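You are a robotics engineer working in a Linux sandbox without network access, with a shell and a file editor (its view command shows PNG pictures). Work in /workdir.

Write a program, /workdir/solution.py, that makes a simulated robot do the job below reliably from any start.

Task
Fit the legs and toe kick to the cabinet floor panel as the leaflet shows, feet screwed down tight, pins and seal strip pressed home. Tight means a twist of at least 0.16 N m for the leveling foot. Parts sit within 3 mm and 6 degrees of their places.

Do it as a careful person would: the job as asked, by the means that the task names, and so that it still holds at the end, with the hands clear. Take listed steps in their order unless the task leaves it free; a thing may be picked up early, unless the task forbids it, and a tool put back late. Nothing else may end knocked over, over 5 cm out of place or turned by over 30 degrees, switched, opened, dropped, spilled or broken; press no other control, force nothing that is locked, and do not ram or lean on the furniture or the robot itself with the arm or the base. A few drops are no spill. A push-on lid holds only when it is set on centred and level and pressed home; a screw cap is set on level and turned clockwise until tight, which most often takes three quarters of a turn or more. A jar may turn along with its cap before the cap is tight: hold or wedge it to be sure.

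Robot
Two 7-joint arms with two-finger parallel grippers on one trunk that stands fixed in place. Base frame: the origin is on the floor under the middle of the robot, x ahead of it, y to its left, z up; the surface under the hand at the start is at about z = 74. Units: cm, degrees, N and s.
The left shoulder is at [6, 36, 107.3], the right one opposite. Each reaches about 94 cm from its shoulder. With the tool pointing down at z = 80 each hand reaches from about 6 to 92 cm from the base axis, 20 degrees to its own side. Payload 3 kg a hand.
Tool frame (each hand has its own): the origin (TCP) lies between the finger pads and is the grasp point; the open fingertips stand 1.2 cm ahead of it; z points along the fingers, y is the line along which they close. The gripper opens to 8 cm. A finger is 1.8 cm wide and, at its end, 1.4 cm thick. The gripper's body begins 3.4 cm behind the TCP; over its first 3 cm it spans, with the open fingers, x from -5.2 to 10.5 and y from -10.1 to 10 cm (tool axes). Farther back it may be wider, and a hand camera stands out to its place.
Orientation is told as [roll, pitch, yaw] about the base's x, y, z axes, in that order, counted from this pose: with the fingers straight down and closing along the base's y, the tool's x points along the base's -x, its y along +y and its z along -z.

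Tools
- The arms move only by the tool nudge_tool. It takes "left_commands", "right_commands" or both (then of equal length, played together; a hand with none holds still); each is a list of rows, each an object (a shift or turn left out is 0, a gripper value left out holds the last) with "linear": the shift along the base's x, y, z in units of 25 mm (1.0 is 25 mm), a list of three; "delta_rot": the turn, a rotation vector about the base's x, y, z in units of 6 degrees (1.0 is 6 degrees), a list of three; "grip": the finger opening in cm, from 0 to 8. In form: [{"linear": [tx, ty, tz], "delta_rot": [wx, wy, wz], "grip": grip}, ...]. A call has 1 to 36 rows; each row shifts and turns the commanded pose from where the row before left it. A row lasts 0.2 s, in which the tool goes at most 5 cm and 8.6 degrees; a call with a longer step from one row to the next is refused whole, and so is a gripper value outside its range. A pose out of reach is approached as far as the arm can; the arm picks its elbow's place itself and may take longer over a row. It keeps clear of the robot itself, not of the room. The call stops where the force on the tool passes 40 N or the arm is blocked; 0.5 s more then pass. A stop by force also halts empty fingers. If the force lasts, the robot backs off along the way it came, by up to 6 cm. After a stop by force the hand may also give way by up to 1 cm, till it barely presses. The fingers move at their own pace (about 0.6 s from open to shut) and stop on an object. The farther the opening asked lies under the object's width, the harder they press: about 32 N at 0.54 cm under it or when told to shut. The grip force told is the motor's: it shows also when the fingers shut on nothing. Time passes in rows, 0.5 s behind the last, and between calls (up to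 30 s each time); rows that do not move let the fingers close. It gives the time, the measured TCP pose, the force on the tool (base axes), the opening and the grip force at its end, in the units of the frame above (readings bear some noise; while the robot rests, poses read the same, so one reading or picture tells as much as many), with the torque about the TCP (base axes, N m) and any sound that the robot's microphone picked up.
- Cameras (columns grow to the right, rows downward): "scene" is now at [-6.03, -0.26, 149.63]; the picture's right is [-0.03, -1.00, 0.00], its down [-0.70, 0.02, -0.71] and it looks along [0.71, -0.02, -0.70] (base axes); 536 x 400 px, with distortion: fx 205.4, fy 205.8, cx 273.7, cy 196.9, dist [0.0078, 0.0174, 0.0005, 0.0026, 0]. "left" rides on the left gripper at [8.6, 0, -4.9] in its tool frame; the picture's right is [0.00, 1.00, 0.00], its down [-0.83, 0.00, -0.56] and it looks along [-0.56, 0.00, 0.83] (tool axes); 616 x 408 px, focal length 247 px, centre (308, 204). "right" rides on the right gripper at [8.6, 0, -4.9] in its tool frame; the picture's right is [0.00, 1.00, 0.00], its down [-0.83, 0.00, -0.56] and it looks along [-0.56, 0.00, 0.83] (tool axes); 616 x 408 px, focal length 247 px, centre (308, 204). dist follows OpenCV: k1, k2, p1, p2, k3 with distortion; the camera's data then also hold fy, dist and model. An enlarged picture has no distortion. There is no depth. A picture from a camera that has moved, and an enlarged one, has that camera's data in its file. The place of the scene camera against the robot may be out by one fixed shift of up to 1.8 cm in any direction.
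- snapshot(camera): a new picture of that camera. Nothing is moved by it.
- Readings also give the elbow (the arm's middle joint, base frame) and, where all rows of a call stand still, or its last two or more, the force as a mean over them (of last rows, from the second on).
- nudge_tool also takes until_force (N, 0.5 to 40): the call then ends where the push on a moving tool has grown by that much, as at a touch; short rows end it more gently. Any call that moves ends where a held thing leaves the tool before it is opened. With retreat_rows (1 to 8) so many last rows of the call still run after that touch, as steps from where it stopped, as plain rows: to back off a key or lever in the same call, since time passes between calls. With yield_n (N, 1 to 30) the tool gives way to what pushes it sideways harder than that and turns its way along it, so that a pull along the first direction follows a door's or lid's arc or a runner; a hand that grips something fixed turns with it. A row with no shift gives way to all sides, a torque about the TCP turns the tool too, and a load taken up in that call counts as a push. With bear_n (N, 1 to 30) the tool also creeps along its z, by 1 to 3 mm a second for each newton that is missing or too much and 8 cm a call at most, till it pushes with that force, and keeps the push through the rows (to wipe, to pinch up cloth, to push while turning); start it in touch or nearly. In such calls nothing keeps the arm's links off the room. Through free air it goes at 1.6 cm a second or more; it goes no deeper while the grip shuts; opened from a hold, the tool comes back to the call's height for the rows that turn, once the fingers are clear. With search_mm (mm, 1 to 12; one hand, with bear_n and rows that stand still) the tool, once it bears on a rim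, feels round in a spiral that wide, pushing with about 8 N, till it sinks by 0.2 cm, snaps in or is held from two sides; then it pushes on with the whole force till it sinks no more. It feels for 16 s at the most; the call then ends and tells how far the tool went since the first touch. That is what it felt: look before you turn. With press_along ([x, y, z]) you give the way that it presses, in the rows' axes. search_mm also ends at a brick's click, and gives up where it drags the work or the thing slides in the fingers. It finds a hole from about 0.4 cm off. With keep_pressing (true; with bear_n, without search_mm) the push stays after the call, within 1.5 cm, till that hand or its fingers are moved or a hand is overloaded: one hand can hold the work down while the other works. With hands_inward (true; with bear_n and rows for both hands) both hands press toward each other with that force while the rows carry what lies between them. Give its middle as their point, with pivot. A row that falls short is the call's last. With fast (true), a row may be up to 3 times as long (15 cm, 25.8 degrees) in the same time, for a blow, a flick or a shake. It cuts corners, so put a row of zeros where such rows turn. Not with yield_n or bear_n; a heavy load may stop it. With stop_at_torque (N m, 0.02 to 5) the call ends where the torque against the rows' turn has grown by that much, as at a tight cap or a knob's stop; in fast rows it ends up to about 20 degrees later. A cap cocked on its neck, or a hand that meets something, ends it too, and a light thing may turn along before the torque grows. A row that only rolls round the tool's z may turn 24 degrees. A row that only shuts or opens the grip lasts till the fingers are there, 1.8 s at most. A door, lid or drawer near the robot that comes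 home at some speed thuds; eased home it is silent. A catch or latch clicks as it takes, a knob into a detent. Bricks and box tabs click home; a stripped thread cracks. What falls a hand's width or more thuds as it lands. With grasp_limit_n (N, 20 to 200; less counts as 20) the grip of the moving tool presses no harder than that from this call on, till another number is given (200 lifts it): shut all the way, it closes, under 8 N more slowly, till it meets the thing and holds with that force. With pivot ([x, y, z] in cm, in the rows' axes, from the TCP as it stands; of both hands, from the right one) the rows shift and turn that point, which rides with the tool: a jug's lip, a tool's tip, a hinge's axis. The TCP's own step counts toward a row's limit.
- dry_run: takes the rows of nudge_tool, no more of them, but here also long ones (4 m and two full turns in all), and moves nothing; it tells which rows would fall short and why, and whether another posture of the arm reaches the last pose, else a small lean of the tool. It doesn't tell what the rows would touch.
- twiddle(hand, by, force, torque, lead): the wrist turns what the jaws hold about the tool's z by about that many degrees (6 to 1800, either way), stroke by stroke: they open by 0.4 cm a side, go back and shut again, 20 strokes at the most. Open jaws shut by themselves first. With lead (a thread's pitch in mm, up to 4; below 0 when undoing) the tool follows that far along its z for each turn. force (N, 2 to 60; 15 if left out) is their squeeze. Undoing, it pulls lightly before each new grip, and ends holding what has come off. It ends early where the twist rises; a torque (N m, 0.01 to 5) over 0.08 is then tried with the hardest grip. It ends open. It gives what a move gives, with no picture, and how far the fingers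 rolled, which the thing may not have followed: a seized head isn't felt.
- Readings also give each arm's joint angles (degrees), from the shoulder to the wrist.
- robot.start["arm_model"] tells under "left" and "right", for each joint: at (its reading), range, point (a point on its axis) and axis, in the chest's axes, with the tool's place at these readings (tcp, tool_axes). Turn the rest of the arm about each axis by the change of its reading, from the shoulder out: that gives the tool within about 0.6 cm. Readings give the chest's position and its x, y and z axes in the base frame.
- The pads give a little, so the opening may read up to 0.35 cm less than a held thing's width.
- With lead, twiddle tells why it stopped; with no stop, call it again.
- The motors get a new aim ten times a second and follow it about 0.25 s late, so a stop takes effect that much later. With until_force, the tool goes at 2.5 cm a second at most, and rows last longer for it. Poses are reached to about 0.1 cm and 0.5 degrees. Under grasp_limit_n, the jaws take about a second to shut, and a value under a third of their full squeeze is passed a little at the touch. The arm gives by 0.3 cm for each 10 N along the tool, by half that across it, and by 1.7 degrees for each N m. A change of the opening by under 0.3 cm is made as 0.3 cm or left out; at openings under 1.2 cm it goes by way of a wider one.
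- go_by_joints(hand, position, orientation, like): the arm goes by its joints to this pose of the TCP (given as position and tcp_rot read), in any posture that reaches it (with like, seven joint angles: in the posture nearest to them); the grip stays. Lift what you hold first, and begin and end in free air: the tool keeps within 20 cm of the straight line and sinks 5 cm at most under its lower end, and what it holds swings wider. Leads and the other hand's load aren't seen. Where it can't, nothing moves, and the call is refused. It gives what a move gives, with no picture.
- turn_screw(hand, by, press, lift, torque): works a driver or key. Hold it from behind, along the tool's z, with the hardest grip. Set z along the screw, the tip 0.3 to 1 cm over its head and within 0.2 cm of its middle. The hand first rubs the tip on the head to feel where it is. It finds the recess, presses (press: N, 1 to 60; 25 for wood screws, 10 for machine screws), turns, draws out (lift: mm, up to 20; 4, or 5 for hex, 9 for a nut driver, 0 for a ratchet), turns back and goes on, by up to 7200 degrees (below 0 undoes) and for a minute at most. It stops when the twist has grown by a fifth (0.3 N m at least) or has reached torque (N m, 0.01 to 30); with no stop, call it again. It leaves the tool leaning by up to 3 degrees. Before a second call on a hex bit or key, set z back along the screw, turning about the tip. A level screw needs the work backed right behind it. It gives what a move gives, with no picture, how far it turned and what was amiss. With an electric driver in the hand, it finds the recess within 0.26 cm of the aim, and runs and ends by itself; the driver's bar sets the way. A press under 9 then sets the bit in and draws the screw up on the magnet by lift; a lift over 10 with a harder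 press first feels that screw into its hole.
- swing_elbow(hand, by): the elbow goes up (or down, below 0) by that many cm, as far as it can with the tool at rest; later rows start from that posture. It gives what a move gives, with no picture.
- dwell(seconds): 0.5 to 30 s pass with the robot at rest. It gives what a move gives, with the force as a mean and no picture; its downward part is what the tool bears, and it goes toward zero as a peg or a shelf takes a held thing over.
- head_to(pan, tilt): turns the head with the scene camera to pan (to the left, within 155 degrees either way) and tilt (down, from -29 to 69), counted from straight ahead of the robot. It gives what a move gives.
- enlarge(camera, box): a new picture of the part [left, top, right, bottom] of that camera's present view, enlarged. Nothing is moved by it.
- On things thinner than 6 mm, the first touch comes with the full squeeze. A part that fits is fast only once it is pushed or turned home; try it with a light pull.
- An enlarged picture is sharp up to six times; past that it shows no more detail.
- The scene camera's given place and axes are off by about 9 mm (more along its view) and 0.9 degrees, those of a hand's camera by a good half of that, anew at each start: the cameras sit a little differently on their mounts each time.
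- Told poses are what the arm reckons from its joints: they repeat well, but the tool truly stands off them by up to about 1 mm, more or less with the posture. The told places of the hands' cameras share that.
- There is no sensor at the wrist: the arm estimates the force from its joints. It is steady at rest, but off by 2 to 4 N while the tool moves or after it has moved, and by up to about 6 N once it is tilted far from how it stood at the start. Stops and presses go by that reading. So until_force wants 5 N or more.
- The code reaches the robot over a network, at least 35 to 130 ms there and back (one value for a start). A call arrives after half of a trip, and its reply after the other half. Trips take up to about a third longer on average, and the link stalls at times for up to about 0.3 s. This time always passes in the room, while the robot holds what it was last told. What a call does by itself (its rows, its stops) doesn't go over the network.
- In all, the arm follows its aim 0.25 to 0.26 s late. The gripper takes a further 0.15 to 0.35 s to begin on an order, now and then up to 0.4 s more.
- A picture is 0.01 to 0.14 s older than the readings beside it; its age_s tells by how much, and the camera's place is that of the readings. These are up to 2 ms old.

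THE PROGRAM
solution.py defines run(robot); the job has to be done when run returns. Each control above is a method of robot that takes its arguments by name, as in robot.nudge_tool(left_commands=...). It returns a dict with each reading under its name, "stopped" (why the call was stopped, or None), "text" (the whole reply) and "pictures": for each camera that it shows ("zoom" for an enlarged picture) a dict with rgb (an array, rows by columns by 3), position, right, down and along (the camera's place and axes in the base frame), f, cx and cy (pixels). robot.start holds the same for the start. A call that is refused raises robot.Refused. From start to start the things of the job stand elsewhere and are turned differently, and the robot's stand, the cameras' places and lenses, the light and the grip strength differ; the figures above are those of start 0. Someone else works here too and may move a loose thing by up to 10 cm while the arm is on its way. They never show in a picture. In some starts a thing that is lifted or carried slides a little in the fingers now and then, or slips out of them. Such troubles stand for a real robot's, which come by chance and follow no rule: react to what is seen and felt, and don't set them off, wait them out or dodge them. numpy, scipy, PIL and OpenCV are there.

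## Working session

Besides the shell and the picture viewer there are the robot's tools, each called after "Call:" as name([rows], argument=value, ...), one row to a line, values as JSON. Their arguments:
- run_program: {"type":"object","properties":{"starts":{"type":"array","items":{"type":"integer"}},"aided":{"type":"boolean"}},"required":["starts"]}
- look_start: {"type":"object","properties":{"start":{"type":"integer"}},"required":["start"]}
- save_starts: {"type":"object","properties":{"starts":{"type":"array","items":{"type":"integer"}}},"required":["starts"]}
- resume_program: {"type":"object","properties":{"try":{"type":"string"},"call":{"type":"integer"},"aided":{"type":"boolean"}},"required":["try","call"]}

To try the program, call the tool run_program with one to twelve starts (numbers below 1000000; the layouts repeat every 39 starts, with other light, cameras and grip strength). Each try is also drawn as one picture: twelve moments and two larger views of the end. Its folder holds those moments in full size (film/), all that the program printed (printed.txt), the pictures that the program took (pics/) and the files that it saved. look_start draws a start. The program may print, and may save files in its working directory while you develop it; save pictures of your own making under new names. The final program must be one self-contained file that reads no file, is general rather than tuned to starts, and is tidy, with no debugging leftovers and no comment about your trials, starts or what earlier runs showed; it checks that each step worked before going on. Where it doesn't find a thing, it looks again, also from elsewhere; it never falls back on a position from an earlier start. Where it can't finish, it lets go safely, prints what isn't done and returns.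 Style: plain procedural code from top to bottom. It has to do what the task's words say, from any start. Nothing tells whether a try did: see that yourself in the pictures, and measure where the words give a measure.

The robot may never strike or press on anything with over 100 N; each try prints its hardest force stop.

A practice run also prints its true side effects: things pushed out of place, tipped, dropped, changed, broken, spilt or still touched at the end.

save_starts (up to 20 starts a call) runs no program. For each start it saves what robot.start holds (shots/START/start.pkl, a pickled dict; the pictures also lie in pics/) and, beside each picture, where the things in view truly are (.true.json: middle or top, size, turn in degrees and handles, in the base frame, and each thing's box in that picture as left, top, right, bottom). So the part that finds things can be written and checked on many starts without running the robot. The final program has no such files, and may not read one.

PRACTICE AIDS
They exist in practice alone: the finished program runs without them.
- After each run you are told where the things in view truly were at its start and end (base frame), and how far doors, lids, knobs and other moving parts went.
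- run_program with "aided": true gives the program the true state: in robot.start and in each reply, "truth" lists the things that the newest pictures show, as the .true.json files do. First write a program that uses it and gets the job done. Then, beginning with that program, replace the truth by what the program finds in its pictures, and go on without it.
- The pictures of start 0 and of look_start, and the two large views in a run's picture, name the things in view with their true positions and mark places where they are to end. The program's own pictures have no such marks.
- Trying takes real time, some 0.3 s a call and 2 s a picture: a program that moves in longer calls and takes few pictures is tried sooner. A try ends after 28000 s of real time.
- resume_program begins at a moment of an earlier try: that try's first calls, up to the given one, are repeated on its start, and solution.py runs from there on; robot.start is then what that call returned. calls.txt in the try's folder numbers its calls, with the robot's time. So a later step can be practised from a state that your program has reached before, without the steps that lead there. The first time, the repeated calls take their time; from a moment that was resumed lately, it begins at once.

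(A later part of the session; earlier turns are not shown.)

```bash
cd /workdir && wc -l src/* && cat src/a_geo.py src/b_vis.py
```

```text
  199 src/a_geo.py
  200 src/b_vis.py
   91 src/c_search.py
  303 src/d_arm.py
   34 src/dev_hooks.py
  146 src/e_find.py
  114 src/f_plan.py
  623 src/g_steps.py
  101 src/h_main.py
   22 src/x_end.py
   13 src/x_resume.py
   33 src/x_test1.py
   84 src/x_test2.py
   40 src/x_test3.py
 2003 total
"""Fits sockets, pins, legs, clips, feet, toe kick and seal strip to a cabinet floor panel.

Lengths are in cm, angles in degrees, poses are 4 x 4 matrices in the base frame.
Each part is a small solid model whose outline is fitted to the hand cameras' pictures.
"""
from itertools import product

import cv2
import numpy as np
from scipy.ndimage import gaussian_filter1d, map_coordinates, maximum_filter1d
from scipy.optimize import least_squares
from scipy.spatial import ConvexHull
from scipy.spatial.transform import Rotation
from scipy.special import expit
import pickle, time, os  #DEV

HANDS = ('left', 'right')
TABLE = 74.0
UP = np.array([0.0, 0.0, 1.0])
inv = np.linalg.inv
norm = np.linalg.norm


# ---------------------------------------------------------------- poses

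def shift(x=0.0, y=0.0, z=0.0):
    pose = np.eye(4)
    pose[:3, 3] = x, y, z
    return pose


def turn(x=0.0, y=0.0, z=0.0):
    """The pose for a rotation vector."""
    pose = np.eye(4)
    pose[:3, :3] = Rotation.from_rotvec([x, y, z], degrees=True).as_matrix()
    return pose


def rotation_of(pose):
    return Rotation.from_matrix(pose[:3, :3]).as_rotvec(degrees=True)


def apply(pose, points):
    return np.asarray(points, float) @ pose[:3, :3].T + pose[:3, 3]


def apply_each(poses, points):
    return points @ poses[..., :3, :3].swapaxes(-1, -2) + poses[..., None, :3, 3]


def wrap(angle, period=360.0):
    return (angle + period / 2) % period - period / 2


def heading(vector):
    return np.degrees(np.arctan2(vector[1], vector[0]))


def lean_of(pose):
    return np.degrees(np.arccos(np.clip(pose[2, 2], -1, 1)))


def level_pose(pose):
    return shift(*pose[:3, 3]) @ turn(z=heading(pose[:3, 0]))


def unit(vectors):
    return vectors / (norm(vectors, axis=-1, keepdims=True) + 1e-12)


# ---------------------------------------------------------------- models of the parts

def circle(radius, x=0.0, y=0.0, start=0.0, end=360.0, count=32):
    a = np.radians(np.linspace(start, end, count, endpoint=end - start < 360))
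    return np.c_[x + radius * np.cos(a), y + radius * np.sin(a)]


def rectangle(x0, x1, y0, y1):
    return np.array([[x0, y0], [x1, y0], [x1, y1], [x0, y1]], float)


def planes_of(points):
    return np.unique(ConvexHull(points).equations.round(6), axis=0)


def along_sides(outline, spacing):
    """Points along a polygon, with the side's direction and the length that each stands for."""
    rows = []
    for a, b in zip(outline, np.roll(outline, -1, 0)):
        count = max(1, round(norm(b - a) / spacing))
        rows += [[*(a + (b - a) * (k + 0.5) / count), *unit(b - a), norm(b - a) / count] for k in range(count)]
    return np.array(rows)


def prism(outline, low, high, spacing, pose=np.eye(4)):
    """Corners and edges of a prism.

    Each edge row holds a point, its tangent, the normals of the two faces that meet there,
    the length it stands for, and 1 where the edge is sharp (0 on a curved wall).
    """
    edges = [[x, y, z, tx, ty, 0, ty, -tx, 0, 0, 0, facing, length, 1]
             for x, y, tx, ty, length in along_sides(outline, spacing) for z, facing in ((low, -1), (high, 1))]
    sides = unit(np.roll(outline, -1, 0) - outline)
    count = max(1, round((high - low) / spacing))
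    for p, a, b in zip(outline, np.roll(sides, 1, 0), sides):
        for z in low + (high - low) * (np.arange(count) + 0.5) / count:
            edges.append([*p, z, 0, 0, 1, a[1], -a[0], 0, b[1], -b[0], 0, (high - low) / count, a @ b < 0.7])
    edges = np.array(edges, float)
    edges[:, :12] = edges[:, :12] @ np.kron(np.eye(4), pose[:3, :3].T)
    return apply(pose, [[*p, z] for p in outline for z in (low, high)]), edges


def build(colour, prisms, rims=(), spacing=0.25):
    """A model made of prisms (outline, bottom, top, turn) and rims on level faces (outline, height, facing, weight)."""
    pieces, edges = zip(*(prism(*numbers[:3], spacing, *numbers[3:]) for numbers in prisms))
    edges = list(np.vstack(edges))
    for outline, z, facing, weight in rims:
        for x, y, tx, ty, length in along_sides(outline, spacing):
            edges.append([x, y, z, tx, ty, 0, 0, 0, facing, 0, 0, facing, length * weight, 1])
    edges, corners = np.array(edges, float), np.vstack(pieces)
    skin = edges[np.unique((edges[:, :3] / 0.45).round(), axis=0, return_index=True)[1], :3]
    middle = (corners.min(0) + corners.max(0)) / 2
    return dict(colour=colour, edges=edges, pieces=list(pieces), solids=[planes_of(p) for p in pieces], skin=skin,
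                corners=corners, middle=middle, radius=norm(corners - middle, axis=1).max())


BIG_HOLES = [(x, y) for x in (-9.7, 7.3) for y in (11.2, -11.2)]
TAB = 3.6
SMALL_HOLES = [(x, y - TAB * np.sign(y)) for x, y in BIG_HOLES]
FLANGE = np.vstack([circle(1.3, -1.08, 1.08, 90, 180, 6), circle(1.3, -1.08, -1.08, 180, 270, 6),
                    [[1.7, -2.38], [2.2, -2.25]], circle(1.0, 3.68, -0.5, -63, 0, 5),
                    circle(1.0, 3.68, 0.5, 0, 63, 5), [[2.2, 2.25], [1.7, 2.38]]])
TONGUE = np.array([[-1, 0], [1, 0], [1, 3.05], [0.72, 3.4], [-0.72, 3.4], [-1, 3.05]])

MODELS = {
    'panel': build('white', [(rectangle(-14, 14, -15.25, 15.25), -1.8, 0)],
                   [(circle(0.75, *p), 0, 1, 4) for p in BIG_HOLES]
                   + [(circle(0.41, *p, count=16), 0, 1, 4) for p in SMALL_HOLES]
                   + [(np.array([[12.8, -15.0], [12.8, 15.0]]), 0, 1, 0.5)], 0.8),
    'socket': build('black', [(circle(0.73, count=20), -1.1, 0), (FLANGE, 0, 0.5), (circle(2.095), 0.5, 2.2)],
                    [(rectangle(-1.225, 1.225, -1.225, 1.225), 2.2, 1, 1.5), (circle(0.42, TAB, count=16), 0.5, 1, 2),
                     (circle(0.42, TAB, count=16), 0, -1, 2)]),
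    'pin': build('red', [(circle(0.375, count=20), -1.78, 0), (circle(0.725), 0, 1.17)], spacing=0.15),
    'leg': build('black', [(rectangle(-1.16, 1.16, -1.16, 1.16), 0.05, 1.8), (circle(1.6), 1.8, 7.17)],
                 [(circle(1.05), 7.2, 1, 1.5)], 0.2),
    'clip': build('yellow', [(circle(2.15), 0, 1.2), (rectangle(1.9, 3.0, -1, 1), 0, 1.2),
                             (TONGUE, 3.0, 3.3, turn(y=90) @ turn(z=90))],
                  [(circle(1.65), 1.2, 1, 1), (circle(1.65), 0, -1, 1)]),
    'foot': build('grey', [(circle(1.0, count=24), -2.0, 0), (circle(2.315), 0, 1.4)]),
    'board': build('wood', [(rectangle(-0.8, 0.8, -15.25, 15.25), 0, 8.3)]
                   + [(rectangle(-1.6, -0.8, y - 1.5, y + 1.5), 3.55, 4.95) for y in (11.2, -11.2)], spacing=0.5),
    'seal': build('rubber', [(rectangle(-1.05, 1.05, -15.25, 15.25), 0, 1.2)],
                  [(rectangle(-0.82, 0.82, -15.1, 15.1), 0, -1, 0.5)], 0.5),
    'socket tray': build('wood', [(rectangle(-10.5, 10.5, -10.75, 10.75), 0, 2.6)], spacing=0.8),
    'foot tray': build('wood', [(rectangle(-7.25, 7.25, -6.7, 6.7), 0, 2.6)], spacing=0.8),
    'rest': build('wood', [(rectangle(-2.7, 2.7, -11, 11), 0, 0.6)]
                  + [(rectangle(x, x + 0.7, y - 1.3, y + 1.3), 0.6, 1.9) for x in (-1.6, 0.9) for y in (-7.2, 7.2)]),
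    'leaflet': build('white', [(np.array([[0, 0], [19.2, 0], [14.85, 25.7]]), -21, 21)], spacing=0.8),
}

# Only their ends tell where the long parts lie lengthwise, so the edges there count fourfold.
LONG = ('board', 'seal')
for name in LONG:
    MODELS[name]['edges'] = np.repeat(MODELS[name]['edges'], 1 + 3 * (abs(MODELS[name]['edges'][:, 1]) > 15.2), 0)

# The turn about its own axis after which a part looks the same (0: it is round).
SYMMETRY = dict(panel=360, socket=360, pin=0, leg=90, clip=360, foot=0, board=360, seal=180)

# The directions, in a part's own frame, that can point down when it lies at rest; upright comes first.
DOWNS = {
    'panel': [(0, 0, -1)],
    'socket': [(0, 0, -1), (0.27, 0, -0.96), (0, 0.55, -0.84), (0, -0.55, -0.84), (-0.55, 0, -0.84),
               (0, 0.98, 0.19), (0, -0.98, 0.19), (-0.98, 0, 0.19), (0, 0, 1)],
    'pin': [(0, 0, -1), (1, 0, 0), (0, 0, 1)],
    'leg': [(0, 0, -1), (1, 0, 0), (0, 0, 1)],
    'clip': [(0, 0, -1), (1, 0, 0), (0.35, 0.94, 0), (0.35, -0.94, 0), (-0.39, 0, 0.92)],
    'foot': [(0, 0, -1), (0.82, 0, -0.57), (1, 0, 0), (0, 0, 1)],
    'board': [(0, 0, -1), (1, 0, 0), (-0.98, 0, -0.2)],
    'seal': [(0, 0, -1), (1, 0, 0), (0, 0, 1)],
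}

# The leans at which a part may be set down on its way to upright; from some of them it topples further.
LEANS = dict(socket=(0, 30, 50, 100), pin=(90, 120), leg=(0, 90, 120), clip=(0, 25, 56, 90), foot=(0, 55, 75, 90),
             board=(), seal=(0, 56))


def resting(kind, down):
    """The pose of a part that rests on the plane z = 0 with its middle over the origin."""
    down = unit(np.array(down, float))
    axis = np.cross(down, -UP)
    pose = turn(*(unit(axis) if norm(axis) > 1e-6 else np.eye(3)[0]) * np.degrees(np.arccos(-down[2])))
    x, y, _ = apply(pose, MODELS[kind]['middle'])
    return shift(-x, -y, -apply(pose, MODELS[kind]['corners'])[:, 2].min()) @ pose


def yaws_of(kind, pose, step):
    """The turns about the vertical that give a part in this pose a different look."""
    period = SYMMETRY[kind] if abs(pose[2, 2]) > 0.99 else 360
    return np.arange(0, max(period, 1), step)


# ---------------------------------------------------------------- pictures

def make_view(picture, camera, cast, fingers):
    """A picture with its camera's pose, its colours relative to white, and the fingers that hide things in it."""
    rgb = (picture['rgb'] / cast).astype(np.float32)
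    soft = cv2.GaussianBlur(rgb, (0, 0), 0.7)
    white = np.clip(np.percentile(soft.mean(2), 95), 0.9, 1.5)
    total = soft.sum(2) + 0.12 * white
    return dict(rgb=rgb / white, light=soft.mean(2) / white, red=(soft[..., 0] - soft[..., 1]) / total,
                yellow=(soft[..., 1] - soft[..., 2]) / total, camera=camera, f=picture['f'],
                centre=np.array([picture['cx'], picture['cy']]) - 0.5, fingers=fingers,
                blockers=[planes_of(corners) for corners in fingers], cache={})


def project(view, points):
    d = (points - view['camera'][:3, 3]) @ view['camera'][:3, :3]
    return view['centre'] + view['f'] * d[..., :2] / np.maximum(d[..., 2:], 0.5)


def onto_plane(view, pixels, z):
    rays = np.c_[(pixels - view['centre']) / view['f'], np.ones(len(pixels))] @ view['camera'][:3, :3].T
    return view['camera'][:3, 3] + rays * (z - view['camera'][2, 3]) / np.minimum(rays[:, 2:], -1e-3)


def in_picture(view, pixels, border=3):
    height, width = view['light'].shape
    return ((pixels > border) & (pixels < [width - 1 - border, height - 1 - border])).all(-1)


def sample(image, pixels):
    return map_coordinates(image, [pixels[..., 1], pixels[..., 0]], order=1, mode='nearest')


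def colour_map(view, colour):
    """How well each pixel agrees with a colour, from 0 to 1."""
    if colour not in view['cache']:
        light, red, yellow = view['light'], view['red'], view['yellow']
        plain = expit((0.045 - abs(red)) / 0.008) * expit((0.055 - abs(yellow)) / 0.01)
        view['cache'][colour] = {
            'black': lambda: plain * expit((0.5 - light) / 0.04),
            'rubber': lambda: plain * expit((0.8 - light) / 0.05),
            'grey': lambda: plain * expit((light - 0.2) / 0.03) * expit((0.9 - light) / 0.04),
            'white': lambda: plain * expit((light - 0.45) / 0.05),
            'red': lambda: expit((red - 0.17) / 0.025),
            'yellow': lambda: expit((yellow - 0.19) / 0.02) * expit((0.22 - red) / 0.02),
            'wood': lambda: expit((red - 0.025) / 0.008) * expit((yellow - 0.03) / 0.01),
        }[colour]()
    return view['cache'][colour]


def hidden(points, eye, solids):
    """Which points lie in or behind one of the convex solids, seen from the eye."""
    result = np.zeros(len(points), bool)
    for planes in solids:
        height = points @ planes[:, :3].T + planes[:, 3] + 0.02
        rate = (eye - points) @ planes[:, :3].T
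        crossing = -height / np.where(abs(rate) < 1e-9, 1e-9, rate)
        enter = np.where(rate < 0, crossing, 0).max(1)
        leave = np.where(rate >= 0, crossing, 1).min(1)
        result |= np.maximum(enter, 0) < np.minimum(leave, 1)
    return result


def placed_solids(solids, pose):
    return [planes @ inv(pose) for planes in solids]


def in_the_way(model, pose, eye, blockers):
    """The solids of those blockers (middle, radius, solids) that lie near the line of sight to a model."""
    sight = apply(pose, model['middle']) - eye
    return [planes for middle, radius, solids in blockers for planes in solids
            if norm(eye + sight * np.clip((middle - eye) @ sight / (sight @ sight), 0, 1) - middle)
            < radius + model['radius']]


def contour(model, pose, view, blockers=()):
    """The model's edges that show in a view: points, pixels, normals, weights, and which are its outline."""
    edges = model['edges']
    eye = apply(inv(pose), view['camera'][:3, 3])
    sight = unit(eye - edges[:, :3])
    first, second = (sight * edges[:, 6:9]).sum(1), (sight * edges[:, 9:12]).sum(1)
    rim = (first > 0) != (second > 0)
    keep = np.flatnonzero(rim | ((np.minimum(first, second) > 0.2) & (edges[:, 13] > 0)))
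    keep = keep[~hidden(edges[keep, :3], eye, model['solids'])]
    edges, rim = edges[keep], rim[keep]
    points = apply(pose, edges[:, :3])
    pixels = project(view, points)
    tangent = (project(view, apply(pose, edges[:, :3] + 0.01 * edges[:, 3:6])) - pixels) / 0.01
    outward = project(view, apply(pose, edges[:, :3] + 0.01 * (edges[:, 6:9] + edges[:, 9:12]))) - pixels
    normal = unit(tangent[:, ::-1] * [1, -1])
    normal *= np.where((normal * outward).sum(1) < 0, -1, 1)[:, None]
    weight = np.minimum(norm(tangent, axis=1) * edges[:, 12] / 4, 1.0)
    keep = in_picture(view, pixels) & ((points - view['camera'][:3, 3]) @ view['camera'][:3, 2] > 2)
    keep[keep] = ~hidden(points[keep], view['camera'][:3, 3],
                         view['blockers'] + in_the_way(model, pose, view['camera'][:3, 3], blockers))
    return points[keep], pixels[keep], normal[keep], weight[keep], rim[keep]


# In pixels: the spacing of samples across an edge, an edge's scatter, and how far a whole outline may be swollen.
STEP, EDGE_NOISE, SWELL = 0.5, 0.4, 0.3
GAMMA = 2.2


def edge_profiles(view, colour, pixels, normal, rim, span):
    """Edge strength (0 to 1) at peaks along each normal, and each peak's exact offset in pixels."""
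    offsets = STEP * np.arange(-span - 6, span + 7)
    lines = pixels[:, None] + offsets[:, None] * normal[:, None]
    across = normal[:, None, ::-1] * [1, -1]
    values = np.stack([sum(sample(view['rgb'][..., c], lines + k * across) for k in (-1.2, 0, 1.2)) / 3
                       for c in range(3)], -1)
    slope = norm(gaussian_filter1d(values ** GAMMA, 1.5, axis=1, order=1), axis=2) / STEP / np.sqrt(3)
    shade = gaussian_filter1d((values ** GAMMA).mean(2), 1.5, axis=1) ** (1 / GAMMA) + 0.01
    level = (0.006 + 0.022 * shade) * GAMMA * shade ** (GAMMA - 1)
    a, b, c = slope[:, 5:-7], slope[:, 6:-6], slope[:, 7:-5]
    strength = ((b >= a) & (b > c)) * b ** 2 / (b ** 2 + level[:, 6:-6] ** 2)
    inside = sample(colour_map(view, colour), lines[:, 2:-10])
    strength *= np.where(rim[:, None], 0.25 + 0.75 * inside, 1.0)
    return strength, offsets[6:-6] + STEP * np.clip(0.5 * (a - c) / np.minimum(a - 2 * b + c, -1e-9), -0.5, 0.5)


def about(pivot, twist):
    """The motion for a shift and a turn about a point."""
    return shift(*(pivot + twist[:3])) @ turn(*twist[3:]) @ shift(*-pivot)


def measure_edges(group, motion, pivot, views, reach):
    """Edge profiles of the moved group in all views, with how each edge goes in the picture for a further twist."""
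    parts = []
    for (kind, pose, blockers), view in product(group, views):
        points, pixels, normal, weight, rim = contour(MODELS[kind], motion @ pose, view, blockers)
        pull = np.stack([((project(view, points + 0.01 * axis) - pixels) * normal).sum(1) / 0.01
                         for axis in np.eye(3)], 1)
        rates = np.c_[pull, np.radians(np.cross(points - apply(motion, pivot), pull))]
        parts.append((view, MODELS[kind]['colour'], pixels, normal, rim, weight, rates))
    rim, weight, rates = (np.concatenate([part[k] for part in parts]) for k in (4, 5, 6))
    span = int(np.clip(norm(rates * reach, axis=1).max(initial=0) + 3, 3, 40) / STEP)
    strength, offset = map(np.vstack, zip(*(edge_profiles(*part[:5], span) for part in parts)))
    return strength, offset, rates, weight * np.where(rim, 1.0, 0.6), rim, span


SCATTER = np.random.default_rng(0).normal(size=(1200, 6))


def fit_group(group, pivot, views, doubt, axes=np.eye(3)):
    """Fits things (kind, pose, blockers) that move as one to the edges in the views.

    doubt tells how far off they may be: three shifts and three turns about the pivot, along the given axes.
    Gives the motion that puts them right, and the share of their edges that were found.
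    """
    frame = np.kron(np.eye(2), axes) * np.maximum(doubt, 1e-4)
    strength, _, rates, weight, _, span = measure_edges(group, np.eye(4), pivot, views, 2.5 * norm(frame, axis=1))
    if weight.sum() < 4:
        return np.eye(4), 0.0
    rates = rates @ frame / STEP
    starts = np.arange(len(weight)) * (2 * span + 1)
    best = np.zeros(6)
    for scale in (1.0, 0.5, 0.25, 0.1):
        blur = max(1.2, 0.3 * scale * np.median(norm(rates, axis=1)))
        soft = gaussian_filter1d(maximum_filter1d(strength, 2 * int(blur) + 1, axis=1), blur / 2, axis=1)
        trials = np.vstack([best, best + scale * SCATTER])
        found = [soft.take(np.clip(batch @ rates.T + span + 0.5, 0, 2 * span).astype(int) + starts) @ weight
                 for batch in np.array_split(trials, 20)]
        best = trials[(np.concatenate(found) / weight.sum() - 0.004 * (trials ** 2).sum(1)).argmax()]
    for width in (1.5, 1.0, 0.7):
        strength, offset, rates, weight, rim, _ = measure_edges(group, about(pivot, frame @ best), pivot, views, 0)
        if weight.sum() < 4:
            return np.eye(4), 0.0
        rates, change = np.c_[rates @ frame, SWELL * rim], np.zeros(7)
        for _ in range(4):
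            agree = strength * np.exp(-0.5 * ((offset - (rates @ change)[:, None]) / width) ** 2)
            rows = np.arange(len(weight)), agree.argmax(1)
            trust = weight * agree[rows] / EDGE_NOISE ** 2
            change = np.linalg.solve(rates.T * trust @ rates + np.eye(7),
                                     rates.T * trust @ offset[rows] - np.r_[best, 0])
        best = best + change[:6]
    return about(pivot, frame @ best), weight @ agree[rows] / weight.sum()


def fit(kind, pose, views, doubt, blockers=(), centre=None):
    """Fits one thing, turning it about a point of its own (its middle if none is given); gives pose and score."""
    pivot = apply(pose, MODELS[kind]['middle'] if centre is None else centre)
    motion, score = fit_group([(kind, pose, blockers)], pivot, views, doubt)
    return motion @ pose, score


def fit_closely(kind, pose, views, doubt, blockers=(), centre=None):
    """Like fit, but also tries the part slid along or spun round, and takes what explains the most edges."""
    first = fit(kind, pose, views, doubt, blockers, centre)
    if kind in LONG:
        changes = [shift(y=slide) for slide in np.arange(-12, 12.1, 0.75) if slide]
        doubt = [0.25, 0.25, 0.05, 0.2, 0.2, 0.3]
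    else:
        changes = [turn(z=yaw) for yaw in range(8, SYMMETRY[kind], 8)]
    fits = [first] + [fit(kind, first[0] @ change, views, doubt, blockers, centre) for change in changes]
    explained = [(score - 0.12) * sum(contour(MODELS[kind], pose, view, blockers)[3].sum() for view in views)
                 for pose, score in fits]
    explained[0] *= 1.03
    return fits[np.argmax(explained)]
```

```bash
cd /workdir && cat src/c_search.py src/d_arm.py
```

```text
def direction_maps(view, colour):
    """For 16 directions, how near each pixel is to an edge that leaves the colour that way, from 0 to 255."""
    if view['cache'].get('edge colour') != colour:
        soft = cv2.GaussianBlur(view['rgb'], (0, 0), 0.9)
        slopes = [cv2.Sobel(soft, cv2.CV_32F, *order) / 8 for order in ((1, 0), (0, 1))]
        level = 0.008 + 0.025 * soft.mean(2)
        covered = np.zeros(level.shape, np.uint8)
        for corners in view['fingers']:
            cv2.fillConvexPoly(covered, cv2.convexHull(project(view, corners).astype(np.int32)), 1)
        covered[[0, -1]] = covered[:, [0, -1]] = 1
        maps = []
        for c, s in circle(1, count=16):
            across, along = [((a * slopes[0] + b * slopes[1]) ** 2).mean(2) for a, b in ((c, s), (-s, c))]
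            inside = cv2.warpAffine(colour_map(view, colour), np.array([[1, 0, 2 * c], [0, 1, 2 * s]]),
                                    level.shape[::-1])
            strength = cv2.dilate((inside * across / (across + 5 * along + level ** 2)).astype(np.float32),
                                  np.ones((3, 3)))
            maps.append((255 * np.where(covered, 0.3, strength)).astype(np.uint8))
        view['cache'].update({'edge colour': colour, 'edges': np.array(maps)})
    return view['cache']['edges']


def at_pixels(image, pixels, *first):
    height, width = image.shape[-2:]
    pixels = np.rint(pixels).astype(int)
    return image[(*first, pixels[..., 1].clip(0, height - 1), pixels[..., 0].clip(0, width - 1))]


def guesses(kind, views, region, poses, count, heights=None):
    """Slides the part, in each of the poses, over a region (x0, x1, y0, y1); gives the likeliest places.

    With a map of heights, the poses are lifted onto it.
    """
    model = MODELS[kind]
    pitch = np.clip(0.12 * model['radius'], 0.25, 0.45)
    grid = np.mgrid[region[0]:region[1]:pitch, region[2]:region[3]:pitch, 0:1].reshape(3, -1).T
    if heights is not None:
        grid[:, 2] = heights[cells_of(grid)]
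    near = [cv2.dilate(cv2.blur(colour_map(view, model['colour']), (4, 4)),
                       np.ones((25, 25) if kind == 'clip' else (5, 5))) for view in views]
    found, tiles = [], {}
    for pose in poses:
        middle = apply(pose, model['middle'])
        key = tuple(middle.round(1))
        if key not in tiles:
            votes = 0
            for view, image in zip(views, near):
                pixels = project(view, grid + middle)
                votes += np.where(in_picture(view, pixels), np.where(at_pixels(image, pixels) > 0.5, 1, -1), 0)
            cells = grid[votes > 0]
            tile = (cells[:, :2] // 7) @ [1000, 1]
            tiles[key] = [cells[tile == t] for t in np.unique(tile)]
        for cells in tiles[key]:
            centre, score = cells.mean(0), 0
            for view in views:
                points, _, normal, weight, rim = contour(model, shift(*centre) @ pose, dict(view, blockers=[]))
                total = np.cumsum(weight * rim)
                if len(total) == 0 or total[-1] < 3:
                    score += np.full(len(cells), 0.3)
                    continue
                picks = np.searchsorted(total, total[-1] * (np.arange(40) + 0.5) / 40)
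                bins = np.rint(np.arctan2(normal[picks, 1], normal[picks, 0]) * 8 / np.pi).astype(int) % 16
                pixels = project(view, points[picks] + (cells - centre)[:, None])
                score += at_pixels(direction_maps(view, model['colour']), pixels, bins).mean(1) / 255
            for _ in range(3):
                k = score.argmax()
                found.append((score[k] / len(views), shift(*cells[k]) @ pose))
                score[norm(cells - cells[k], axis=1) < 2] = 0
    chosen = []
    for score, pose in sorted(found, key=lambda f: -f[0]):
        middle = apply(pose, model['middle'])
        rivals = [other for other in chosen if norm(apply(other, model['middle']) - middle) < 2]
        if score > 0.25 and len(chosen) < count and len(rivals) < 6:
            chosen.append(pose)
    return chosen


def right_way_round(pose, views, blockers):
    """The board's pose or its reverse, whichever has the grey brackets and not bare wood in their places."""
    def greyness(trial):
        points, total = apply(trial, [(-1.6, y + k, 4.25) for y in (11.2, -11.2) for k in (-1, -0.5, 0.5, 1)]), 0
        for view in views:
            pixels, eye = project(view, points), view['camera'][:3, 3]
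            shown = in_picture(view, pixels) & (unit(eye - points) @ trial[:3, 0] < -0.15)
            shown &= ~hidden(points, eye, view['blockers'] + in_the_way(MODELS['board'], trial, eye, blockers))
            total += (0.5 - sample(colour_map(view, 'wood'), pixels[shown])).sum()
        return total

    return max(pose, pose @ turn(z=180), key=greyness)


# ---------------------------------------------------------------- the hands and the room round them

STATE = dict(robot=None, reading=None, things=[], held={}, snaps=0, bias={}, offset={}, mount={}, cast={})
DOWN = np.diag([-1.0, 1.0, -1.0, 1.0])
MOUNT = np.array([[0, -0.8266, -0.5628, 8.6], [1, 0, 0, 0], [0, -0.5628, 0.8266, -4.9], [0, 0, 0, 1]])
SIDE, OTHER = dict(left=1, right=-1), dict(left='right', right='left')


def slab(outline, half_width):
    return np.array([[x, y, z] for x, z in outline for y in (-half_width, half_width)], float)


# The hand's body, camera, rear box and wrist in the tool frame, each a little larger than it is.
HAND_BODY = [slab([(-3.0, -3.2), (3.0, -3.2), (3.2, -10), (-3.2, -10)], 10.6),
             slab([(8.55, -4.0), (10.8, -6.5), (9.0, -8.2), (2.8, -9), (2.8, -5)], 2.5),
             slab([(-5.4, -4.3), (-2.8, -4.3), (-2.8, -9), (-5.4, -9)], 2.5),
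             np.array([[*p, z] for p in circle(6.7, count=8) for z in (-9.5, -28)])]


def finger_pieces(opening):
    sections = [[(1.2, 0, 1.45), (-1.0, 0, 1.65)], [(-1.0, 0.4, 1.75), (-3.4, 0.3, 2.8)]]
    return [np.array([[x, side * (opening / 2 + y), z] for x in (-0.92, 0.92) for z, *ys in rows for y in ys])
            for side in (-1, 1) for rows in sections]


def surface_of(corners, spacing):
    """Points spread over those faces of a convex piece of the hand that are not turned to the arm."""
    hull = ConvexHull(corners)
    shares = sorted(((i, j, 24 - i - j) for i in range(25) for j in range(25 - i)), key=np.count_nonzero)
    points = np.einsum('sk,tkd->std', shares, corners[hull.simplices[hull.equations[:, 2] > -0.8]]).reshape(-1, 3) / 24
    return points[np.unique((points / spacing).round(), axis=0, return_index=True)[1]]


BODY_POINTS = np.vstack([surface_of(corners, spacing) for corners, spacing in zip(HAND_BODY, (1.0, 1.0, 1.0, 2.5))])
FINGER_POINTS = np.vstack([surface_of(corners, 0.45) for corners in finger_pieces(1.0)])


def finger_points(opening):
    return FINGER_POINTS + np.multiply.outer((opening - 1) / 2, np.sign(FINGER_POINTS) * [0, 1, 0])


def things(kind=None, **features):
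    return [t for t in STATE['things']
            if kind in (None, t['kind']) and all(t.get(name) == value for name, value in features.items())]


def middle_of(thing):
    return apply(thing['pose'], MODELS[thing['kind']]['middle'])


def others(*left_out):
    """All things that stand on the bench, but for those named."""
    return [t for t in things() if t['state'] not in ('held', 'lost') and not any(t is u for u in left_out)]


def solids_of(standing):
    return [(middle_of(t), MODELS[t['kind']]['radius'], placed_solids(MODELS[t['kind']]['solids'], t['pose']))
            for t in standing]


# The map of the bench: the size of a cell, the place of the first, their number, and safety margins in cells.
CELL, FIRST_CELL, CELLS, MARGINS = 0.15, np.array([35.0, -66.0]), (600, 880), (1, 3, 6, 9)


def cells_of(points):
    return tuple(((points[..., k] - FIRST_CELL[k]) / CELL + 0.5).astype(int).clip(0, CELLS[k] - 1) for k in (0, 1))


def room_of(standing, margins=MARGINS):
    """Maps of how high the bench and these things on it stand, with the things widened by each margin."""
    heights = np.full(CELLS, TABLE, np.float32)
    for thing in standing:
        model = MODELS[thing['kind']]
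        for corners, planes in zip(model['pieces'], placed_solids(model['solids'], thing['pose'])):
            box = tuple(slice(cells.min(), cells.max() + 1) for cells in cells_of(apply(thing['pose'], corners)))
            points, upper = FIRST_CELL + CELL * np.moveaxis(np.mgrid[box], 0, -1), planes[:, 2] > -1e-6
            z = -(points @ planes[:, :2].T + planes[:, 3]) / np.where(abs(planes[:, 2]) < 1e-6, 1e-6, planes[:, 2])
            top = z[..., upper].min(-1)
            heights[box] = np.maximum(heights[box], np.where(top > z[..., ~upper].max(-1), top, 0))
    return np.array([cv2.dilate(heights, cv2.getStructuringElement(cv2.MORPH_ELLIPSE, (2 * k + 1, 2 * k + 1)))
                     for k in margins])


def clearance(poses, points, maps):
    """For each map and pose, how far the points could still sink."""
    points = apply_each(poses, points)
    return (points[..., 2] - maps[(..., *cells_of(points))]).min(-1)


def hand_clearance(poses, opening, room):
    """The same for a hand, whose body keeps a wider margin than its fingers."""
    return np.minimum(clearance(poses, finger_points(opening), room[:-1]), clearance(poses, BODY_POINTS, room[1:]))


def wrist_state(hand, poses):
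    """For a tool pose, or many: how much reach is to spare, and the angle of the last joint."""
    x, y, z = np.einsum('...ij,...i->j...', poses[..., :3, :3], [6.0, 36.0 * SIDE[hand], 107.3] - poses[..., :3, 3])
    return 71.9 - np.hypot(np.hypot(x, y) - 8.8, z + 20.7), wrap(SIDE[hand] * heading([x, y]) + 45) - 45


def within_reach(hand, pose, spare):
    """The pose, drawn toward the shoulder until the arm has this much reach to spare."""
    while wrist_state(hand, pose)[0] < spare and pose[0, 3] > 40:
        pose = shift(*0.2 * unit(np.r_[[6.0, 36.0 * SIDE[hand]] - pose[:2, 3], 0])) @ pose
    return pose


def strain(hand, poses):
    """How near tool poses are to the arm's limits: 0 is easy, and more than 9 cannot be done."""
    reach, roll = wrist_state(hand, poses)
    return (99 * ((reach < 0.15) | (roll < -195) | (roll > 108) | (poses[..., 2, 2] > -0.55))
            + 0.6 * np.maximum(0, 1 - reach / 1.5) + np.maximum(0, abs(roll + 45) - 125) / 40)


# ---------------------------------------------------------------- moving

def call(name, **arguments):
    reply = getattr(STATE['robot'], name)(**arguments)
    if 'left_position' in reply:
        STATE['reading'] = reply
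    STATE['snaps'] += 'snap' in str(reply.get('heard'))
    dev_call(name, arguments, reply)  #DEV
    return reply


def read(hand, what):
    return np.array(STATE['reading'][f'{hand}_{what}'], float)


def tool(hand):
    pose = shift(*(read(hand, 'position') + STATE['bias'][hand] + STATE['offset'][hand]))
    pose[:3, :3] = Rotation.from_euler('xyz', read(hand, 'tcp_rot'), degrees=True).as_matrix()
    return pose @ DOWN


def posture(position, yaw, tilt=(0, 0, 0)):
    """The pose of a tool that points down, is turned by yaw and then leaned by a rotation vector."""
    return shift(*position) @ turn(*tilt) @ turn(z=yaw) @ DOWN


def numbers_of(hand, pose, roll=None):
    """Position, yaw and lean of a tool pose, with the yaw unwound as the last joint's range demands."""
    tilt = unit(np.cross(-UP, pose[:3, 2])) * (180 - lean_of(pose))
    yaw = heading((turn(*-tilt) @ pose @ DOWN)[:3, 0])
    roll = wrist_state(hand, pose)[1] if roll is None else roll
    about = heading(pose[:2, 3] - [6.0, 36.0 * SIDE[hand]]) + SIDE[hand] * roll
    return np.r_[pose[:3, 3], about + wrap(yaw - about), tilt]


def here(hand):
    return numbers_of(hand, tool(hand), read(hand, 'joint angles')[6])


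def between(start, end, pace):
    """Poses from one set of numbers to another, a row apart, starting and ending gently."""
    change = end - start
    length = max(norm(change[:3]) / pace, (abs(change[3]) + norm(change[4:])) / 8, 0.1)
    ease = [1 / 3, 2 / 3] if length > 2 and pace > 1 else []
    shares = np.cumsum([*ease, *np.ones(int(np.ceil(length - len(ease)))), *ease[::-1]])
    return [posture(n[:3], n[3], n[4:]) for n in start + np.outer(shares / shares[-1], change)]


def rows_for(start, poses):
    return [dict(linear=list((b[:3, 3] - a[:3, 3]) / 2.5), delta_rot=list(rotation_of(b @ inv(a)) / 6))
            for a, b in zip([start, *poses], poses)]


def play(hand, rows, **options):
    """Plays rows for one hand and tells why they were stopped, if they were. A lost load raises."""
    for first in range(0, len(rows), 36):
        stopped = call('nudge_tool', **{f'{hand}_commands': rows[first:first + 36]}, **options)['stopped']
        load = STATE['held'].get(hand)
        if load and ('left the tool' in (stopped or '') or read(hand, 'opening') < load['width'] - 0.6):
            load.update(pose=tool(hand) @ load['grip'], state='lost')
            del STATE['held'][hand]
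            raise RuntimeError(f"the {load['kind']} slipped out of the fingers")
        if stopped:
            return stopped
    return None


def glide(hand, target, pace=3.5, grip=None, **options):
    """Goes straight to a pose; pace is in cm a row."""
    start = here(hand)
    end = numbers_of(hand, target)
    if abs(wrap(end[3] - start[3])) < 15:
        end[3] = start[3] + wrap(end[3] - start[3])
    rows = rows_for(tool(hand), [within_reach(hand, pose, 0) for pose in between(start, end, pace)])
    if grip is not None:
        rows[0]['grip'] = grip
    return play(hand, rows, **options)


def error_of(hand, target):
    now = tool(hand)
    return max(norm(target[:3, 3] - now[:3, 3]), 0.2 * norm(rotation_of(target @ inv(now))))


def step_to(hand, target, pace, **options):
    """A short, exact move. Turns smaller than the play in the joints are left out."""
    now = tool(hand)
    if norm(rotation_of(target @ inv(now))) > 0.6:
        return glide(hand, target, pace, **options)
    count = int(np.ceil(norm(target[:3, 3] - now[:3, 3]) / pace + 1e-6))
    return play(hand, [dict(linear=list((target[:3, 3] - now[:3, 3]) / count / 2.5))] * count, **options)


def settle(hand, target, within):
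    """Corrects what is left between the tool and a pose near it."""
    for _ in range(2):
        if error_of(hand, target) > within:
            step_to(hand, target, 1.0)
    return error_of(hand, target) < max(2 * within, 0.3)


def set_grip(hand, opening):
    play(hand, [dict(grip=float(opening))])
    return float(read(hand, 'opening'))


def travel(hand, target, grip=None):
    """Goes up, across and down to a pose, as low as the things on the bench allow."""
    if wrist_state(hand, target)[0] < -0.1:
        raise RuntimeError(f'the {hand} hand does not reach where it is needed')
    start, end, load = here(hand), numbers_of(hand, target), STATE['held'].get(hand)
    level = max(start[2], end[2], 88 if things(state='lost') and not load else 0)
    across = np.array(between(*(np.r_[n[:2], level, n[3:]] for n in (start, end)), 0.8))
    room = room_of(others(), MARGINS[2:])
    gap = hand_clearance(across, max(read(hand, 'opening'), grip or 0), room).min()
    if load:
        gap = min(gap, clearance(across @ load['grip'], MODELS[load['kind']]['skin'], room[0]).min())
    level = max(level, min(level + 0.9 - gap, 104))
    over = [np.r_[n[:2], level, n[3:]] for n in (start, end)]
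    legs = [between(a, b, 3.5) for a, b in zip([start, *over], [*over, end]) if norm(a - b) > 0.01]
    rows = rows_for(tool(hand), [within_reach(hand, pose, 0) for pose in sum(legs, [])])
    if grip is not None and rows:
        rows[len(legs[0]) if level > start[2] + 0.01 and len(legs) > 1 else 0]['grip'] = grip
    stopped = play(hand, rows)
    if not settle(hand, target, 0.4):
        raise RuntimeError(f'the {hand} hand did not get where it was sent ({stopped})')


def arm_can(hand, targets):
    """Asks the robot whether the arm can go through these poses from where it is."""
    stops = [here(hand), *(numbers_of(hand, target) for target in targets)]
    numbers = np.vstack([np.linspace(a, b, 9)[1:] for a, b in zip(stops, stops[1:])])
    rows = rows_for(tool(hand), [posture(n[:3], n[3], n[4:]) for n in numbers])
    reply = call('dry_run', **{f'{hand}_commands': rows})
    log('dry', reply['text'])  #DEV
    return f'{hand} hand would fall short' not in reply


def rest_pose(hand):
    return posture([48, 38 * SIDE[hand], 103], 0)


def withdraw(hand):
    if error_of(hand, rest_pose(hand)) > 3:
        travel(hand, rest_pose(hand))


# ---------------------------------------------------------------- looking

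def camera_of(picture):
    camera = shift(*picture['position'])
    camera[:3, :3] = Rotation.from_matrix(np.array([picture[k] for k in ('right', 'down', 'along')]).T).as_matrix()
    return camera


def look(hand, points=None):
    """A view from a hand's camera; with points, the part of it round them, enlarged."""
    if points is None:
        picture = call('snapshot', camera=hand)['pictures'][hand]
    else:
        lens = dict(camera=tool(hand) @ MOUNT @ STATE['mount'][hand], f=247.0, centre=np.array([308, 204]))
        pixels = project(lens, points)
        low, high = pixels.min(0) - 14, pixels.max(0) + 14
        half = np.array([308, 204]) * np.clip(((high - low) / [616, 408]).max(), 0.33, 0.99)
        centre = np.clip((low + high) / 2, half, [616, 408] - half)
        picture = call('enlarge', camera=hand, box=[int(v) for v in (*centre - half, *centre + half)])
        picture = picture['pictures']['zoom']
    told = camera_of(picture)
    if hand not in STATE['cast']:
        colours = cv2.blur(picture['rgb'], (5, 5)).reshape(-1, 3).astype(float)
        STATE['cast'][hand] = np.median(colours[colours[:, 2] >= np.percentile(colours[:, 2], 88)], 0)
    pose = shift(*STATE['offset'][hand]) @ told @ inv(MOUNT)
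    fingers = [apply(pose, corners) for corners in finger_pieces(read(hand, 'opening'))]
    view = make_view(picture, pose @ MOUNT @ STATE['mount'][hand], STATE['cast'][hand], fingers)
    view.update(tool=pose, told=told)
    view['blockers'] += [planes_of(apply(tool(OTHER[hand]), corners))
                         for corners in HAND_BODY + finger_pieces(read(OTHER[hand], 'opening'))]
    for holder, part in STATE['held'].items():
        part['pose'] = tool(holder) @ part['grip']
    dev_view(hand, picture, view)  #DEV
    return view


def viewpoint(hand, point, yaw, pitch, distance):
    """A tool pose from which the camera looks at a point, drawn back as far as the arm's reach demands."""
    pose = posture([0, 0, 0], yaw) @ turn(y=pitch)
    return within_reach(hand, shift(*(point - apply(pose @ MOUNT, [0, 0, distance]))) @ pose, 1.5)
```

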